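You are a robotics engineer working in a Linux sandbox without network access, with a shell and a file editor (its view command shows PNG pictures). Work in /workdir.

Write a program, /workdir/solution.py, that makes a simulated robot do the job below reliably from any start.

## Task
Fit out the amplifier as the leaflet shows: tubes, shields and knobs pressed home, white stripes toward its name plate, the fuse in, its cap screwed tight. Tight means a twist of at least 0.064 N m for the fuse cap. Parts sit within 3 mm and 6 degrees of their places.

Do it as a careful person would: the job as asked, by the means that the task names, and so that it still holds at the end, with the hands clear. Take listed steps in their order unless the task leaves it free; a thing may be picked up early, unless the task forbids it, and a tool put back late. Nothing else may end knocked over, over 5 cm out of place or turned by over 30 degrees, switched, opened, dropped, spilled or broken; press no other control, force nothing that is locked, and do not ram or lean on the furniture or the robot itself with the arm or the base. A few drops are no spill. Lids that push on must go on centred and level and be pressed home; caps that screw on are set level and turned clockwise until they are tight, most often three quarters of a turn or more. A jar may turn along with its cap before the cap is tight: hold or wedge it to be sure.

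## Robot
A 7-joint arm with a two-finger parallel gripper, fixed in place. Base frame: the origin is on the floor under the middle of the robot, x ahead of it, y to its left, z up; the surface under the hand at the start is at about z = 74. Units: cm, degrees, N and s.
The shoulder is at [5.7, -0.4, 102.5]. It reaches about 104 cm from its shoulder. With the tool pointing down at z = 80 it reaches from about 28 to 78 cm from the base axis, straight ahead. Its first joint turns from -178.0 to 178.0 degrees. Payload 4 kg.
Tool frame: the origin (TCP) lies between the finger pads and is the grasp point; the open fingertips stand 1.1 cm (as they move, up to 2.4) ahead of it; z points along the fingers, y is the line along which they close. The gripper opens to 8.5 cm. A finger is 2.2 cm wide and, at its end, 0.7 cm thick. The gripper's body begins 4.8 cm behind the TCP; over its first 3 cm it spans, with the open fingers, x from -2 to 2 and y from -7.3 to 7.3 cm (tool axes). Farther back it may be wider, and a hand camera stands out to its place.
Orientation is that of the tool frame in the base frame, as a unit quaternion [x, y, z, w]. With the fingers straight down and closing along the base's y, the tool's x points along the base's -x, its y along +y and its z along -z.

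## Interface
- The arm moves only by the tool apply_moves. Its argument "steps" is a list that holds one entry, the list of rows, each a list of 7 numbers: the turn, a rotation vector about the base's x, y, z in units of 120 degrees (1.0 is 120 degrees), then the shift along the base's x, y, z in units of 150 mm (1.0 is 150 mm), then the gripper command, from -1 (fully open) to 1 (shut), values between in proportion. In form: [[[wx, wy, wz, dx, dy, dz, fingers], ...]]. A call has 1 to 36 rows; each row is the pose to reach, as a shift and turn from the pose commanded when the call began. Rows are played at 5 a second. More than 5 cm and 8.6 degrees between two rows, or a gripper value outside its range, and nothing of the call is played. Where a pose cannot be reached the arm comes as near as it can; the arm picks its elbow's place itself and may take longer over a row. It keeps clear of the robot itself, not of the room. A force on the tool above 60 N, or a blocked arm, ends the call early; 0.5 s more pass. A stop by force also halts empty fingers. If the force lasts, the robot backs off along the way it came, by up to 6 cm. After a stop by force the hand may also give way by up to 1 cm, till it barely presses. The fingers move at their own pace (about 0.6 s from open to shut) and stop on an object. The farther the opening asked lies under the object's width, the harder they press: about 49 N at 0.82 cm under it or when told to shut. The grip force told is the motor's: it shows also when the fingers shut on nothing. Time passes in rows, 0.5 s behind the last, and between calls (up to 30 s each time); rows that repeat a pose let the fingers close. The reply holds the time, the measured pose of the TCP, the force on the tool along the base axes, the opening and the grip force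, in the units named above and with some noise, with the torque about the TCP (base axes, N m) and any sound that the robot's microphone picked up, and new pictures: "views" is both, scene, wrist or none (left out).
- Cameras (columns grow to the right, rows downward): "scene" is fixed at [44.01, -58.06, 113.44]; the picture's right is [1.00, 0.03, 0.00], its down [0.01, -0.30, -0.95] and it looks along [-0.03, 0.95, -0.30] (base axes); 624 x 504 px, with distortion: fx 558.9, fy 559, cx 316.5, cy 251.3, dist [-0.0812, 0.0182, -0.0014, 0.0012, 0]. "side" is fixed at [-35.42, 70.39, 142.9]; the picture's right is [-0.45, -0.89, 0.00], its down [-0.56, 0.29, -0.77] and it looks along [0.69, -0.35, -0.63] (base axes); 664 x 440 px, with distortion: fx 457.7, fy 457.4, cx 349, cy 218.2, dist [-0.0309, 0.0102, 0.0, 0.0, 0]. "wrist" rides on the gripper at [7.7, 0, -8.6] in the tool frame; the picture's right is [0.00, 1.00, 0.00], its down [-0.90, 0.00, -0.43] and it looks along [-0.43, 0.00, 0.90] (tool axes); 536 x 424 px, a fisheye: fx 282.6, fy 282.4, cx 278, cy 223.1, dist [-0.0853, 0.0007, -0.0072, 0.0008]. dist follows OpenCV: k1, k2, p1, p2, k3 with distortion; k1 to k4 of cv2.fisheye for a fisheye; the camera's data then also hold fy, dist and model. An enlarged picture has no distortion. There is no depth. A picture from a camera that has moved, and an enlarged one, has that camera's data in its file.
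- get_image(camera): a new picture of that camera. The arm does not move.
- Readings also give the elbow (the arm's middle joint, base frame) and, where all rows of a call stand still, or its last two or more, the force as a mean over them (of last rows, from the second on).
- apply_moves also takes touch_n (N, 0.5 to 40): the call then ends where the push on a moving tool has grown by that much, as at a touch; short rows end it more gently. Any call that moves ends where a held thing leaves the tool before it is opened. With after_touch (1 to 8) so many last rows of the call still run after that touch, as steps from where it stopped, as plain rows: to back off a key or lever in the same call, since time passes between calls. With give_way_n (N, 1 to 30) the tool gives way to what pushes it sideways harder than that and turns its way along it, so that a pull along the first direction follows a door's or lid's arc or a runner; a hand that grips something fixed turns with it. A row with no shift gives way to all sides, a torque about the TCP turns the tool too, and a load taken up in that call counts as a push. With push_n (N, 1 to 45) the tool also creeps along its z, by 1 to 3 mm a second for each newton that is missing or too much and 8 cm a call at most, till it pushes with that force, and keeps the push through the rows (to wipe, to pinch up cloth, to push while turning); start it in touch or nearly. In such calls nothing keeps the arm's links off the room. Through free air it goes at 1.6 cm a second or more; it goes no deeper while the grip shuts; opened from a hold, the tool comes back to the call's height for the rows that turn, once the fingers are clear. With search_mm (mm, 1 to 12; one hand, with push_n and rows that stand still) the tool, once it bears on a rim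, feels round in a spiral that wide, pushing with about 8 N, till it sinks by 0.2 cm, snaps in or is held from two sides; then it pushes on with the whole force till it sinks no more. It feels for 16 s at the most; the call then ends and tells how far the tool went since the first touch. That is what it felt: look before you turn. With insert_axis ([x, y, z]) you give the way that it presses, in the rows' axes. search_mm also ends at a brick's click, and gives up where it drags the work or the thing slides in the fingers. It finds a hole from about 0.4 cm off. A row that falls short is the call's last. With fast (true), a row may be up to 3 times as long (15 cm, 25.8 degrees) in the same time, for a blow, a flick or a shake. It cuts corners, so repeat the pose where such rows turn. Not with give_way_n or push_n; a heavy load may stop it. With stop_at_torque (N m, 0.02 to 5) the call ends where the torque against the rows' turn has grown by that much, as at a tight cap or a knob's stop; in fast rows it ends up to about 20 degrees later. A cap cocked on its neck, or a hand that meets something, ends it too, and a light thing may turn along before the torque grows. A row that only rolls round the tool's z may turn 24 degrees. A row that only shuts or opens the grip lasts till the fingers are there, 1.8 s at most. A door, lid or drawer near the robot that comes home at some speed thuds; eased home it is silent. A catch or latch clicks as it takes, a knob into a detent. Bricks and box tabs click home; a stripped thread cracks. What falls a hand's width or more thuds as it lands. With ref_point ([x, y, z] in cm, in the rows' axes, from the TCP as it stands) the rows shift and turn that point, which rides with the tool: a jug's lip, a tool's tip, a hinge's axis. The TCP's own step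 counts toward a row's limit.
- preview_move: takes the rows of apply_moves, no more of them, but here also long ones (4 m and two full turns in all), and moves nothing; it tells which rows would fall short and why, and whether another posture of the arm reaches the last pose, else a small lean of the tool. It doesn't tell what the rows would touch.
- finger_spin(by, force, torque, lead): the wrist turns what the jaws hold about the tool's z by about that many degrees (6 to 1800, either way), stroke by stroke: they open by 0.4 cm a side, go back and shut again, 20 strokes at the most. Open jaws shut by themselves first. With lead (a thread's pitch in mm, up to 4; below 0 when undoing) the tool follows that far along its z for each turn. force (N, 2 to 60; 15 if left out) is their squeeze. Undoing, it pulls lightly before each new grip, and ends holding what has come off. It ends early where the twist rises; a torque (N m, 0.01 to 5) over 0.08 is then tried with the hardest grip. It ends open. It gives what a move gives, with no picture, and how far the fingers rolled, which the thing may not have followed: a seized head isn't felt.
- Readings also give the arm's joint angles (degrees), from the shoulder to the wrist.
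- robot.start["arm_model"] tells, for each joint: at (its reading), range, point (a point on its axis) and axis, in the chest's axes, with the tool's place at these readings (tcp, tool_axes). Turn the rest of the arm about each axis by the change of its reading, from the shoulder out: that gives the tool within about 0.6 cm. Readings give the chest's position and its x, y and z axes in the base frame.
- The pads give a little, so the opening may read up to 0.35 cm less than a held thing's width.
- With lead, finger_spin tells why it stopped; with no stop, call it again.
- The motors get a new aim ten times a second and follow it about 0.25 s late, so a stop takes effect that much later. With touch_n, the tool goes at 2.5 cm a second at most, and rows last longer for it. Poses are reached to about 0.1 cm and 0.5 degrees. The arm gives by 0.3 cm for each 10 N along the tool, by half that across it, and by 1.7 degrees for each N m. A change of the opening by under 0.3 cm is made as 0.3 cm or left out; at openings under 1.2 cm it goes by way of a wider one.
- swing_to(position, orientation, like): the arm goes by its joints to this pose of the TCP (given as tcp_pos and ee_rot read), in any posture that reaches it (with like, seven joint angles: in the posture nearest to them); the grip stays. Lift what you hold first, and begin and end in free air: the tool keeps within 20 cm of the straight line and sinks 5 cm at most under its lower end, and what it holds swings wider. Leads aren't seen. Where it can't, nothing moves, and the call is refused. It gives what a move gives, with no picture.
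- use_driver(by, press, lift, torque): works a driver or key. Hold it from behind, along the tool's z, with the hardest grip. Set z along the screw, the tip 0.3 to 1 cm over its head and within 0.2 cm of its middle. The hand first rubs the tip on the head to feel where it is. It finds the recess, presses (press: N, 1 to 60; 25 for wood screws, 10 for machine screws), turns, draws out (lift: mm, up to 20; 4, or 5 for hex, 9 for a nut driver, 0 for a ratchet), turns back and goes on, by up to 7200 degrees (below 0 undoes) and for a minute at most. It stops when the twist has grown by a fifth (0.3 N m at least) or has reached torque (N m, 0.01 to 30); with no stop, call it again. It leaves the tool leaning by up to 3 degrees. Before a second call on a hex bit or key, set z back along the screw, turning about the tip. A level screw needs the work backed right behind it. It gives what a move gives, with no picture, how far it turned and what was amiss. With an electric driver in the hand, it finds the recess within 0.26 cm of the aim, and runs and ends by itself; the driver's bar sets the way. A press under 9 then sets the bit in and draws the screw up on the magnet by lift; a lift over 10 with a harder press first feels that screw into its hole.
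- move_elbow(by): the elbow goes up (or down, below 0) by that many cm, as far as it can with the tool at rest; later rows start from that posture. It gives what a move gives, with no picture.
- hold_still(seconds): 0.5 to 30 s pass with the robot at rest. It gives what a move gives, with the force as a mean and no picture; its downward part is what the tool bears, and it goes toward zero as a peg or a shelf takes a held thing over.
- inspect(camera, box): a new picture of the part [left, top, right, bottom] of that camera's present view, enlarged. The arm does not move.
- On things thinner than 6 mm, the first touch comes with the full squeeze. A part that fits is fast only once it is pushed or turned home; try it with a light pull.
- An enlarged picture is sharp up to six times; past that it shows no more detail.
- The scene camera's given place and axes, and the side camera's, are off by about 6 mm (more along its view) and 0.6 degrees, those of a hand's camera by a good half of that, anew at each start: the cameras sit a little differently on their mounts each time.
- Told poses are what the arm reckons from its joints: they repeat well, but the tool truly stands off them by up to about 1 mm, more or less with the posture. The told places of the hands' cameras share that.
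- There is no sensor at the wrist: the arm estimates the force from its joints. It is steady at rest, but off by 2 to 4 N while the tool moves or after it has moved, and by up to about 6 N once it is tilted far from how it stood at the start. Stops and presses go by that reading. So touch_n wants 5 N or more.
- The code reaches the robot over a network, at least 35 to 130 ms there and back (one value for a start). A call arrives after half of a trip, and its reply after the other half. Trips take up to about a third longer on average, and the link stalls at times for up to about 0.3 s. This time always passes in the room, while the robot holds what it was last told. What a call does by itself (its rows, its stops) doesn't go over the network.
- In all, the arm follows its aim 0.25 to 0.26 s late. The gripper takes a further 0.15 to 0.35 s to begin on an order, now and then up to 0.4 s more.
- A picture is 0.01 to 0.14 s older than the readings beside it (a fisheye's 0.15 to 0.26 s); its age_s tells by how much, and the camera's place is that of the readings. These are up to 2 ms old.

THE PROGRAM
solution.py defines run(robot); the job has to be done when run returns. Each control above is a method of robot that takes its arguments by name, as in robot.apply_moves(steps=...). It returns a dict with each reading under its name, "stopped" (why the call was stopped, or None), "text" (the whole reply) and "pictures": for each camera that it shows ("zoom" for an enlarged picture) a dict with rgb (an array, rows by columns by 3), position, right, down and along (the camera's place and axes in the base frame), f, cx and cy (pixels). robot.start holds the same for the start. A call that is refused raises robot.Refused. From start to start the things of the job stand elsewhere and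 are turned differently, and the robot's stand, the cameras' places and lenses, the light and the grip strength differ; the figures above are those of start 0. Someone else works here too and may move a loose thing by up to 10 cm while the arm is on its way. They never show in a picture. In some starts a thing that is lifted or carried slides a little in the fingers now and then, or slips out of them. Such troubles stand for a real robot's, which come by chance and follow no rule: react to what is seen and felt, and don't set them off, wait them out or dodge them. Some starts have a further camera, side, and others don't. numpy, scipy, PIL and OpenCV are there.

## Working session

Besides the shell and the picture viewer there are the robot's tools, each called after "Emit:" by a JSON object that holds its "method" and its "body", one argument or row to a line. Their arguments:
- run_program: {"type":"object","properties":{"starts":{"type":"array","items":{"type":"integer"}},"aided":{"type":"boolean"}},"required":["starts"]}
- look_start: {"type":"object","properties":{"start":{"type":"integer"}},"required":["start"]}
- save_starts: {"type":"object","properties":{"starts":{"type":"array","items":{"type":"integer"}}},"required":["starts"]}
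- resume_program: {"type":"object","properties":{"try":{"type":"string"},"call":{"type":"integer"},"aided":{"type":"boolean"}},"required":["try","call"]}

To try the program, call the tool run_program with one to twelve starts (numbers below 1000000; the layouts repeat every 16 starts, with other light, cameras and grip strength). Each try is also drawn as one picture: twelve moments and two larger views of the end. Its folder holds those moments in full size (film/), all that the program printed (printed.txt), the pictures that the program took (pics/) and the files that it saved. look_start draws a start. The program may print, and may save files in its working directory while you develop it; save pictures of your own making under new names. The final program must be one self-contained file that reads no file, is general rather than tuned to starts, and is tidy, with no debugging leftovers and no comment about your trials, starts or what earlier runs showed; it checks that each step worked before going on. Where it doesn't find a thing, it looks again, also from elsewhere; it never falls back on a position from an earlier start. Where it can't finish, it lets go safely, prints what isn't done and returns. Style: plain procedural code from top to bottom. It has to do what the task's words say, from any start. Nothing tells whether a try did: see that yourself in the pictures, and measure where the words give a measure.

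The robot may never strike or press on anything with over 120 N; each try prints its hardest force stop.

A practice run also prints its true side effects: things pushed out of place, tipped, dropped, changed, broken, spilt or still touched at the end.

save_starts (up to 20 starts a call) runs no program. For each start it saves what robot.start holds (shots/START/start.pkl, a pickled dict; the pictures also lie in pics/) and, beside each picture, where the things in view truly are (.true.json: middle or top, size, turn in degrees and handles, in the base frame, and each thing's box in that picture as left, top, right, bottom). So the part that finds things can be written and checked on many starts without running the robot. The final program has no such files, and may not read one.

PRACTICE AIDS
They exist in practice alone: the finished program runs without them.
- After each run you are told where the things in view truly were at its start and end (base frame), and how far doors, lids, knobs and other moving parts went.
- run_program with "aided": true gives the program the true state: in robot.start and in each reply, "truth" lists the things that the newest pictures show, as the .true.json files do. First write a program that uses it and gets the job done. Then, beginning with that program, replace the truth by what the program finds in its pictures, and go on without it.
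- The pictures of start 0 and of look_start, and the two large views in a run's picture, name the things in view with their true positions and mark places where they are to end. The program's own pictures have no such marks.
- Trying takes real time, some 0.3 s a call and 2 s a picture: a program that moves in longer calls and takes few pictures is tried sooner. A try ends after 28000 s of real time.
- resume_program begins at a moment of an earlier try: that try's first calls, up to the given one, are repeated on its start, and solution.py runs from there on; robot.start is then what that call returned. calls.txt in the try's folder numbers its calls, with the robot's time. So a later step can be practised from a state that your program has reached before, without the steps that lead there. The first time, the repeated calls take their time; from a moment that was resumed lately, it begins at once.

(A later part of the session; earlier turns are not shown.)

Emit:
{"method": "run_program", "body": {
  "starts": [258,260,261,256,259,263,265,266,269,271]
}}

```text
start 258: the program ran to its end; ended at 1495 s after 751 calls; force stops 0; side effects: none; picture: runs/033_start258/film.png
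truly, at the start (base frame, cm): glass fuse middle [47.0, 15.2, 76.8], turned -45.0 degrees; rectifier tube middle [2.5, 74.9, 75.6], turned -61.0 degrees; black power tube middle [-11.8, 66.3, 75.6], turned -30.0 degrees; black power tube middle [13.1, 70.4, 80.6], turned -45.0 degrees; small glass tube middle [7.4, 54.8, 78.7], turned -45.0 degrees; tube shield middle [42.0, 10.9, 76.6], turned 163.0 degrees; small glass tube middle [12.7, 60.1, 78.7], turned -45.0 degrees; tube shield middle [47.4, 25.5, 78.4], turned -45.0 degrees; small glass tube middle [18.0, 65.4, 78.7], turned -45.0 degrees; tube shield middle [53.2, 33.6, 76.6], turned -110.0 degrees; control knob middle [37.5, 16.1, 76.1], turned -93.0 degrees; control knob middle [56.3, 23.4, 76.1], turned -51.0 degrees; fuse cap middle [43.3, 21.2, 76.3], turned -135.0 degrees
truly, at the end (base frame, cm): rectifier tube middle [30.3, 50.4, 84.5], turned -45.0 degrees; black power tube middle [37.6, 43.0, 85.4], turned -45.0 degrees; black power tube middle [33.9, 46.7, 85.4], turned -45.0 degrees; small glass tube middle [28.8, 41.5, 83.2], turned 0.0 degrees; tube shield middle [28.8, 41.5, 83.4], turned 90.0 degrees; small glass tube middle [24.9, 45.4, 83.2], turned -135.0 degrees; tube shield middle [24.9, 45.4, 83.4], turned 75.0 degrees; small glass tube middle [32.7, 37.7, 83.2], turned 0.0 degrees; tube shield middle [32.7, 37.7, 83.4], turned -168.0 degrees; control knob middle [29.9, 32.8, 81.4], turned -45.0 degrees; control knob middle [34.5, 28.2, 81.4], turned -45.0 degrees; fuse cap middle [17.7, 48.1, 82.3], turned 53.0 degrees; amplifier chassis middle [30.1, 42.8, 81.2], turned -45.0 degrees; amplifier board middle [30.1, 42.8, 75.3], turned -45.0 degrees
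The amplifier is fitted out.

start 260: the program ran to its end; ended at 1640 s after 812 calls; force stops 0; side effects: none; picture: runs/033_start260/film.png
truly, at the start (base frame, cm): glass fuse middle [47.0, 15.2, 76.8], turned -45.0 degrees; rectifier tube middle [4.4, 76.5, 75.6], turned 121.0 degrees; black power tube middle [-9.5, 69.2, 75.6], turned 138.0 degrees; black power tube middle [13.1, 70.4, 80.6], turned -45.0 degrees; small glass tube middle [7.4, 54.8, 78.7], turned -45.0 degrees; tube shield middle [45.7, 22.7, 76.6], turned -44.0 degrees; small glass tube middle [12.7, 60.1, 78.7], turned -45.0 degrees; tube shield middle [36.8, 16.6, 76.6], turned 14.0 degrees; small glass tube middle [18.0, 65.4, 78.7], turned -45.0 degrees; tube shield middle [42.4, 58.0, 75.4], turned -108.0 degrees; control knob middle [28.8, 20.9, 75.1], turned 112.0 degrees; control knob middle [47.4, 47.5, 74.9], turned -157.0 degrees; fuse cap middle [53.4, 23.1, 76.3], turned 9.0 degrees; amplifier chassis middle [30.0, 42.8, 81.2], turned -45.0 degrees; amplifier board middle [30.0, 42.8, 75.3], turned -45.0 degrees
truly, at the end (base frame, cm): rectifier tube middle [30.3, 50.4, 84.5], turned -44.0 degrees; black power tube middle [37.6, 43.0, 85.4], turned -46.0 degrees; black power tube middle [33.9, 46.7, 85.4], turned -46.0 degrees; small glass tube middle [28.8, 41.5, 83.2], turned 0.0 degrees; tube shield middle [32.7, 37.7, 83.4], turned 101.0 degrees; small glass tube middle [24.9, 45.4, 83.2], turned -135.0 degrees; tube shield middle [24.9, 45.4, 83.4], turned 179.0 degrees; small glass tube middle [32.7, 37.7, 83.2], turned 0.0 degrees; tube shield middle [28.8, 41.5, 83.4], turned -117.0 degrees; control knob middle [34.5, 28.2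, 81.4], turned -45.0 degrees; control knob middle [29.9, 32.8, 81.4], turned -45.0 degrees; fuse cap middle [17.7, 48.1, 82.3], turned 169.0 degrees; amplifier chassis middle [30.1, 42.8, 81.2], turned -45.0 degrees; amplifier board middle [30.1, 42.8, 75.3], turned -45.0 degrees
The amplifier is fitted out.

start 261: the program ran to its end; ended at 1577 s after 772 calls; force stops 0; side effects: none; picture: runs/033_start261/film.png
truly, at the start (base frame, cm): glass fuse middle [44.0, -22.5, 76.8], turned -90.0 degrees; rectifier tube middle [58.2, 49.6, 75.6], turned 89.0 degrees; black power tube middle [37.8, 25.6, 76.8], turned -164.0 degrees; black power tube middle [59.0, 40.5, 80.6], turned -90.0 degrees; small glass tube middle [44.0, 33.5, 78.7], turned -90.0 degrees; tube shield middle [51.3, -16.5, 76.6], turned -54.0 degrees; small glass tube middle [51.5, 33.5, 78.7], turned -90.0 degrees; tube shield middle [38.3, -15.2, 76.6], turned 121.0 degrees; small glass tube middle [59.0, 33.5, 78.7], turned -90.0 degrees; tube shield middle [64.1, -12.3, 76.6], turned 21.0 degrees; control knob middle [42.0, -29.7, 75.1], turned -8.0 degrees; control knob middle [64.1, -22.0, 76.1], turned 10.0 degrees; fuse cap middle [39.5, -22.6, 76.3], turned -123.0 degrees; amplifier chassis middle [51.5, 9.0, 81.2], turned -90.0 degrees; amplifier board middle [51.5, 9.0, 75.3], turned -90.0 degrees
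truly, at the end (base frame, cm): rectifier tube middle [57.0, 14.2, 84.5], turned -90.0 degrees; black power tube middle [57.0, 3.8, 85.4], turned -91.0 degrees; black power tube middle [57.0, 9.0, 85.4], turned -91.0 degrees; small glass tube middle [49.7, 9.0, 83.2], turned -45.0 degrees; tube shield middle [49.7, 9.0, 83.4], turned 57.0 degrees; small glass tube middle [49.7, 14.5, 83.2], turned -180.0 degrees; tube shield middle [49.7, 14.5, 83.4], turned 15.0 degrees; small glass tube middle [49.7, 3.5, 83.2], turned 135.0 degrees; tube shield middle [49.7, 3.5, 83.4], turned -60.0 degrees; control knob middle [44.3, -4.5, 81.4], turned -90.0 degrees; control knob middle [44.3, 2.0, 81.4], turned -90.0 degrees; fuse cap middle [46.5, 21.5, 82.3], turned 73.0 degrees; amplifier chassis middle [51.5, 9.0, 81.2], turned -90.0 degrees; amplifier board middle [51.5, 9.0, 75.3], turned -90.0 degrees
Setback: the knob does not show under the hand.
Setback: the knob is not where it was.
The amplifier is fitted out.

start 256: the program ran to its end; ended at 1556 s after 765 calls; force stops 0; side effects: none; picture: runs/033_start256/film.png
truly, at the start (base frame, cm): glass fuse middle [57.6, 4.6, 76.8], turned -45.0 degrees; rectifier tube middle [8.3, 66.1, 75.6], turned 136.0 degrees; black power tube middle [13.1, 49.1, 80.6], turned -45.0 degrees; black power tube middle [23.7, 59.8, 80.6], turned -45.0 degrees; small glass tube middle [18.0, 44.2, 78.7], turned -45.0 degrees; tube shield middle [46.6, 7.6, 76.6], turned -136.0 degrees; small glass tube middle [23.3, 49.5, 78.7], turned -45.0 degrees; tube shield middle [52.3, 1.5, 76.6], turned -40.0 degrees; small glass tube middle [28.6, 54.8, 78.7], turned -45.0 degrees; tube shield middle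 [68.3, 23.4, 76.6], turned 139.0 degrees; control knob middle [55.1, 17.0, 76.1], turned -36.0 degrees; control knob middle [70.4, 28.3, 74.9], turned 139.0 degrees; fuse cap middle [69.9, 6.9, 75.5], turned -49.0 degrees; amplifier chassis middle [40.7, 32.2, 81.2], turned -45.0 degrees; amplifier board middle [40.7, 32.2, 75.3], turned -45.0 degrees; amplifier leaflet middle [56.9, 61.3, 87.3], turned -51.0 degrees
truly, at the end (base frame, cm): rectifier tube middle [40.9, 39.8, 84.5], turned -45.0 degrees; black power tube middle [44.6, 36.1, 85.4], turned -46.0 degrees; black power tube middle [48.3, 32.4, 85.4], turned -43.0 degrees; small glass tube middle [35.5, 34.8, 83.2], turned -135.0 degrees; tube shield middle [35.5, 34.8, 83.4], turned 105.0 degrees; small glass tube middle [39.4, 30.9, 83.2], turned -180.0 degrees; tube shield middle [43.3, 27.0, 83.4], turned 16.0 degrees; small glass tube middle [43.3, 27.0, 83.2], turned -180.0 degrees; tube shield middle [39.4, 30.9, 83.4], turned 75.0 degrees; control knob middle [40.6, 22.2, 81.4], turned -45.0 degrees; control knob middle [45.2, 17.6, 81.4], turned -46.0 degrees; fuse cap middle [28.3, 37.5, 82.3], turned -51.0 degrees; amplifier chassis middle [40.7, 32.2, 81.2], turned -45.0 degrees; amplifier board middle [40.7, 32.2, 75.3], turned -45.0 degrees
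The amplifier is fitted out.

start 259: the program ran to its end; ended at 871 s after 461 calls; force stops 0; side effects: amp shield0 is still touched; picture: runs/033_start259/film.png
truly, at the start (base frame, cm): glass fuse middle [47.0, 15.2, 76.8], turned -45.0 degrees; rectifier tube middle [4.5, 75.1, 75.6], turned -114.0 degrees; black power tube middle [6.5, 48.5, 76.8], turned -120.0 degrees; black power tube middle [13.1, 70.4, 80.6], turned -45.0 degrees; small glass tube middle [7.4, 54.8, 78.7], turned -45.0 degrees; tube shield middle [26.0, 28.6, 76.6], turned 29.0 degrees; small glass tube middle [12.7, 60.1, 78.7], turned -45.0 degrees; tube shield middle [44.4, 10.4, 76.6], turned 136.0 degrees; small glass tube middle [18.0, 65.4, 78.7], turned -45.0 degrees; tube shield middle [54.5, 34.7, 76.6], turned 40.0 degrees; control knob middle [37.5, 15.6, 76.1], turned -65.0 degrees; control knob middle [60.0, 37.6, 74.9], turned -120.0 degrees; fuse cap middle [30.5, 23.2, 76.3], turned -37.0 degrees; amplifier chassis middle [30.1, 42.8, 81.2], turned -45.0 degrees; amplifier board middle [30.1, 42.8, 75.3], turned -45.0 degrees; amplifier leaflet middle [46.4, 66.6, 87.3], turned -52.0 degrees
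truly, at the end (base frame, cm): glass fuse middle [47.0, 15.2, 76.8], turned -45.0 degrees; rectifier tube middle [30.3, 50.4, 84.5], turned -45.0 degrees; black power tube middle [37.6, 43.0, 85.4], turned -46.0 degrees; black power tube middle [34.0, 46.7, 85.4], turned -46.0 degrees; small glass tube middle [28.8, 41.5, 83.2], turned 0.0 degrees; tube shield middle [25.9, 28.7, 78.1], turned 30.0 degrees; small glass tube middle [24.9, 45.4, 83.2], turned -135.0 degrees; tube shield middle [44.4, 10.4, 76.6], turned 136.0 degrees; small glass tube middle [32.7, 37.6, 83.2], turned 0.0 degrees; tube shield middle [54.5, 34.7, 76.6], turned 40.0 degrees; control knob middle [37.6, 15.6, 76.1], turned -65.0 degrees; control knob middle [60.0, 37.6, 74.9], turned -120.0 degrees; fuse cap middle [30.5, 23.2, 76.3], turned -37.0 degrees; amplifier chassis middle [30.1, 42.8, 81.2], turned -45.0 degrees; amplifier board middle [30.1, 42.8, 75.3], turned -45.0 degrees; amplifier leaflet middle [46.4, 66.6, 87.3], turned -52.0 degrees
Setback: the hand found no way to a pose.
Setback: the hand found no way to a pose.
Setback: the hand found no way to a pose.
Setback: the hand found no way to a pose.
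Setback: the hand found no way to a pose.
Setback: the hand found no way to a pose.
Setback: the hand found no way to a pose.
Setback: the hand found no way to a pose.
Setback: the hand found no way to a pose.
Setback: the hand found no way to a pose.
Setback: the hand found no way to a pose.
Setback: the hand found no way to a pose.
Setback: the hand found no way to a pose.
Setback: the hand found no way to a pose.
Setback: the hand found no way to a pose.
Setback: the hand found no way to a pose.
Stopped: no shield could be found and fitted. Not fitted: shield, shield, shield, fuse, fuse cap, knob, knob.

start 263: the program ran to its end; ended at 1782 s after 893 calls; force stops 0; side effects: none; picture: runs/033_start263/film.png
truly, at the start (base frame, cm): glass fuse middle [4.6, -57.6, 76.8], turned -135.0 degrees; rectifier tube middle [65.9, -19.3, 75.6], turned -159.0 degrees; black power tube middle [57.9, 4.3, 75.6], turned -123.0 degrees; black power tube middle [59.8, -23.7, 80.6], turned -135.0 degrees; small glass tube middle [44.2, -18.0, 78.7], turned -135.0 degrees; tube shield middle [13.6, -39.7, 76.6], turned -24.0 degrees; small glass tube middle [49.5, -23.3, 78.7], turned -135.0 degrees; tube shield middle [14.4, -54.4, 76.6], turned 102.0 degrees; small glass tube middle [54.8, -28.6, 78.7], turned -135.0 degrees; tube shield middle [33.4, -59.1, 76.6], turned 27.0 degrees; control knob middle [1.4, -53.2, 76.1], turned 38.0 degrees; control knob middle [22.4, -76.3, 74.9], turned -114.0 degrees; fuse cap middle [2.1, -46.1, 75.5], turned 139.0 degrees; amplifier chassis middle [32.2, -40.7, 81.2], turned -135.0 degrees; amplifier board middle [32.2, -40.7, 75.3], turned -135.0 degrees
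truly, at the end (base frame, cm): rectifier tube middle [39.8, -40.9, 84.5], turned -135.0 degrees; black power tube middle [32.4, -48.2, 85.4], turned -135.0 degrees; black power tube middle [36.1, -44.6, 85.4], turned -136.0 degrees; small glass tube middle [34.8, -35.5, 83.2], turned 135.0 degrees; tube shield middle [34.8, -35.5, 83.4], turned -43.0 degrees; small glass tube middle [30.9, -39.4, 83.2], turned 90.0 degrees; tube shield middle [30.9, -39.4, 83.4], turned 167.0 degrees; small glass tube middle [27.0, -43.3, 83.2], turned 90.0 degrees; tube shield middle [27.0, -43.3, 83.4], turned -168.0 degrees; control knob middle [22.2, -40.6, 81.4], turned -135.0 degrees; control knob middle [17.6, -45.2, 81.4], turned -135.0 degrees; fuse cap middle [37.5, -28.3, 82.3], turned 122.0 degrees; amplifier chassis middle [32.2, -40.7, 81.2], turned -135.0 degrees; amplifier board middle [32.2, -40.7, 75.3], turned -135.0 degrees
Setback: the shield is not where it was.
The amplifier is fitted out.

start 265: the program ran to its end; ended at 1607 s after 791 calls; force stops 0; side effects: none; picture: runs/033_start265/film.png
truly, at the start (base frame, cm): glass fuse middle [39.0, -32.5, 76.8], turned -90.0 degrees; rectifier tube middle [53.1, 38.2, 75.6], turned -86.0 degrees; black power tube middle [33.6, 24.7, 76.8], turned -177.0 degrees; black power tube middle [54.0, 30.5, 80.6], turned -90.0 degrees; small glass tube middle [39.0, 23.5, 78.7], turned -90.0 degrees; tube shield middle [33.0, 3.8, 76.6], turned -17.0 degrees; small glass tube middle [46.5, 23.5, 78.7], turned -90.0 degrees; tube shield middle [36.9, -22.4, 76.6], turned -168.0 degrees; small glass tube middle [54.0, 23.5, 78.7], turned -90.0 degrees; tube shield middle [64.5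, -10.1, 75.4], turned -126.0 degrees; control knob middle [43.8, -31.5, 76.1], turned -134.0 degrees; control knob middle [54.1, -28.8, 76.1], turned 104.0 degrees; fuse cap middle [29.7, -30.9, 75.5], turned 178.0 degrees; amplifier chassis middle [46.5, -1.0, 81.2], turned -90.0 degrees; amplifier board middle [46.5, -1.0, 75.3], turned -90.0 degrees; amplifier leaflet middle [77.7, 1.0, 87.3], turned -90.0 degrees
truly, at the end (base frame, cm): rectifier tube middle [52.0, 4.2, 84.5], turned -89.0 degrees; black power tube middle [52.0, -6.2, 85.4], turned -89.0 degrees; black power tube middle [52.0, -1.0, 85.4], turned -90.0 degrees; small glass tube middle [44.7, 4.5, 83.2], turned 180.0 degrees; tube shield middle [44.7, 4.5, 83.4], turned -91.0 degrees; small glass tube middle [44.7, -1.0, 83.2], turned 135.0 degrees; tube shield middle [44.7, -1.0, 83.4], turned 91.0 degrees; small glass tube middle [44.7, -6.5, 83.2], turned 135.0 degrees; tube shield middle [44.7, -6.5, 83.4], turned -4.0 degrees; control knob middle [39.3, -14.5, 81.4], turned -90.0 degrees; control knob middle [39.3, -8.0, 81.4], turned -90.0 degrees; fuse cap middle [41.5, 11.5, 82.3], turned 0.0 degrees; amplifier chassis middle [46.5, -1.0, 81.2], turned -90.0 degrees; amplifier board middle [46.5, -1.0, 75.3], turned -90.0 degrees; amplifier leaflet middle [77.7, 1.0, 87.3], turned -90.0 degrees
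The amplifier is fitted out.

start 266: the program ran to its end; ended at 1762 s after 885 calls; force stops 0; side effects: none; picture: runs/033_start266/film.png
truly, at the start (base frame, cm): glass fuse middle [57.6, 11.7, 76.8], turned -45.0 degrees; rectifier tube middle [17.1, 71.4, 75.6], turned -4.0 degrees; black power tube middle [18.3, 45.5, 76.8], turned 137.0 degrees; black power tube middle [23.7, 66.8, 80.6], turned -45.0 degrees; small glass tube middle [18.0, 51.3, 78.7], turned -45.0 degrees; tube shield middle [63.2, 6.4, 76.0], turned -157.0 degrees; small glass tube middle [23.3, 56.6, 78.7], turned -45.0 degrees; tube shield middle [66.5, 15.4, 76.6], turned 95.0 degrees; small glass tube middle [28.6, 61.9, 78.7], turned -45.0 degrees; tube shield middle [50.9, 54.0, 75.4], turned -95.0 degrees; control knob middle [60.2, 13.4, 76.1], turned -138.0 degrees; control knob middle [58.7, 39.3, 76.1], turned -50.0 degrees; fuse cap middle [47.4, 15.9, 76.4], turned 131.0 degrees; amplifier chassis middle [40.6, 39.3, 81.2], turned -45.0 degrees; amplifier board middle [40.6, 39.3, 75.3], turned -45.0 degrees
truly, at the end (base frame, cm): rectifier tube middle [40.9, 46.8, 84.5], turned -45.0 degrees; black power tube middle [48.2, 39.5, 85.4], turned -44.0 degrees; black power tube middle [44.5, 43.2, 85.4], turned -44.0 degrees; small glass tube middle [39.4, 38.0, 83.2], turned 180.0 degrees; tube shield middle [43.3, 34.1, 83.4], turned -169.0 degrees; small glass tube middle [35.5, 41.9, 83.2], turned -135.0 degrees; tube shield middle [39.4, 38.0, 83.4], turned -15.0 degrees; small glass tube middle [43.3, 34.1, 83.2], turned -180.0 degrees; tube shield middle [35.5, 41.9, 83.4], turned -134.0 degrees; control knob middle [40.5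, 29.2, 81.4], turned -45.0 degrees; control knob middle [45.1, 24.6, 81.4], turned -45.0 degrees; fuse cap middle [28.3, 44.6, 82.3], turned 150.0 degrees; amplifier chassis middle [40.7, 39.3, 81.2], turned -45.0 degrees; amplifier board middle [40.7, 39.3, 75.3], turned -45.0 degrees
Setback: the power tube is not where it was.
The amplifier is fitted out.

start 269: the program ran to its end; ended at 2135 s after 1028 calls; force stops 0; side effects: none; picture: runs/033_start269/film.png
truly, at the start (base frame, cm): rectifier tube middle [18.6, 71.5, 75.6], turned 141.0 degrees; black power tube middle [10.3, 50.6, 76.8], turned -134.0 degrees; black power tube middle [23.7, 66.8, 80.6], turned -45.0 degrees; small glass tube middle [18.0, 51.3, 78.7], turned -45.0 degrees; tube shield middle [38.4, 22.8, 76.6], turned 83.0 degrees; small glass tube middle [23.3, 56.6, 78.7], turned -45.0 degrees; tube shield middle [31.3, 30.5, 76.6], turned 45.0 degrees; small glass tube middle [28.6, 61.9, 78.7], turned -45.0 degrees; tube shield middle [61.5, 45.1, 75.4], turned -134.0 degrees; control knob middle [49.1, 18.3, 76.1], turned 69.0 degrees; control knob middle [54.0, 47.8, 75.5], turned 44.0 degrees; fuse cap middle [67.4, -2.4, 75.2], turned 136.0 degrees; amplifier chassis middle [40.6, 39.3, 81.2], turned -45.0 degrees
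truly, at the end (base frame, cm): rectifier tube middle [40.9, 46.9, 84.5], turned -44.0 degrees; black power tube middle [48.3, 39.5, 85.4], turned -44.0 degrees; black power tube middle [44.6, 43.2, 85.4], turned -46.0 degrees; small glass tube middle [39.4, 38.0, 83.2], turned -180.0 degrees; tube shield middle [39.4, 38.0, 83.4], turned 15.0 degrees; small glass tube middle [35.5, 41.9, 83.2], turned -135.0 degrees; tube shield middle [35.5, 41.9, 83.4], turned 0.0 degrees; small glass tube middle [43.3, 34.1, 83.2], turned -180.0 degrees; tube shield middle [43.3, 34.1, 83.4], turned -46.0 degrees; control knob middle [40.6, 29.3, 81.4], turned -45.0 degrees; control knob middle [45.2, 24.7, 81.4], turned -45.0 degrees; fuse cap middle [28.3, 44.6, 82.3], turned -51.0 degrees; amplifier chassis middle [40.7, 39.3, 81.2], turned -45.0 degrees; amplifier board middle [40.7, 39.3, 75.3], turned -45.0 degrees
Setback: the power tube is not where it was.
Setback: the knob slipped out of the fingers.
Setback: the knob slipped out of the fingers.
The amplifier is fitted out.

start 271: the program ran to its end; ended at 1817 s after 966 calls; force stops 0; side effects: none; picture: runs/033_start271/film.png
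truly, at the start (base frame, cm): glass fuse middle [47.0, 15.2, 76.8], turned -45.0 degrees; rectifier tube middle [7.1, 77.6, 75.6], turned 111.0 degrees; black power tube middle [-5.6, 57.1, 76.5], turned 158.0 degrees; black power tube middle [13.1, 70.4, 80.6], turned -45.0 degrees; small glass tube middle [7.4, 54.8, 78.7], turned -45.0 degrees; tube shield middle [32.9, 21.0, 76.6], turned 101.0 degrees; small glass tube middle [12.7, 60.1, 78.7], turned -45.0 degrees; tube shield middle [36.9, 14.7, 76.4], turned -87.0 degrees; small glass tube middle [18.0, 65.4, 78.7], turned -45.0 degrees; tube shield middle [54.4, 32.9, 76.6], turned -143.0 degrees; control knob middle [42.8, 19.0, 76.1], turned -61.0 degrees; control knob middle [62.6, 36.0, 74.9], turned -121.0 degrees; fuse cap middle [48.8, 7.9, 75.5], turned -35.0 degrees; amplifier chassis middle [30.0, 42.8, 81.2], turned -45.0 degrees; amplifier board middle [30.0, 42.8, 75.3], turned -45.0 degrees
truly, at the end (base frame, cm): rectifier tube middle [30.3, 50.4, 84.5], turned -45.0 degrees; black power tube middle [37.6, 43.0, 85.4], turned -42.0 degrees; black power tube middle [33.9, 46.7, 85.4], turned -46.0 degrees; small glass tube middle [28.8, 41.5, 83.2], turned 0.0 degrees; tube shield middle [24.9, 45.4, 83.4], turned 74.0 degrees; small glass tube middle [24.9, 45.4, 83.2], turned -135.0 degrees; tube shield middle [28.8, 41.5, 83.4], turned 165.0 degrees; small glass tube middle [32.7, 37.7, 83.2], turned 0.0 degrees; tube shield middle [32.7, 37.7, 83.4], turned 75.0 degrees; control knob middle [29.9, 32.8, 81.4], turned -45.0 degrees; control knob middle [34.5, 28.2, 81.4], turned -45.0 degrees; fuse cap middle [17.7, 48.1, 82.3], turned 20.0 degrees; amplifier chassis middle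 [30.1, 42.8, 81.2], turned -45.0 degrees; amplifier board middle [30.1, 42.8, 75.3], turned -45.0 degrees
Setback: the shield did not get down to its place.
Setback: the shield did not get down to its place.
Setback: the shield has slid too far in the fingers.
Setback: the shield slipped out of the fingers.
The amplifier is fitted out.
```

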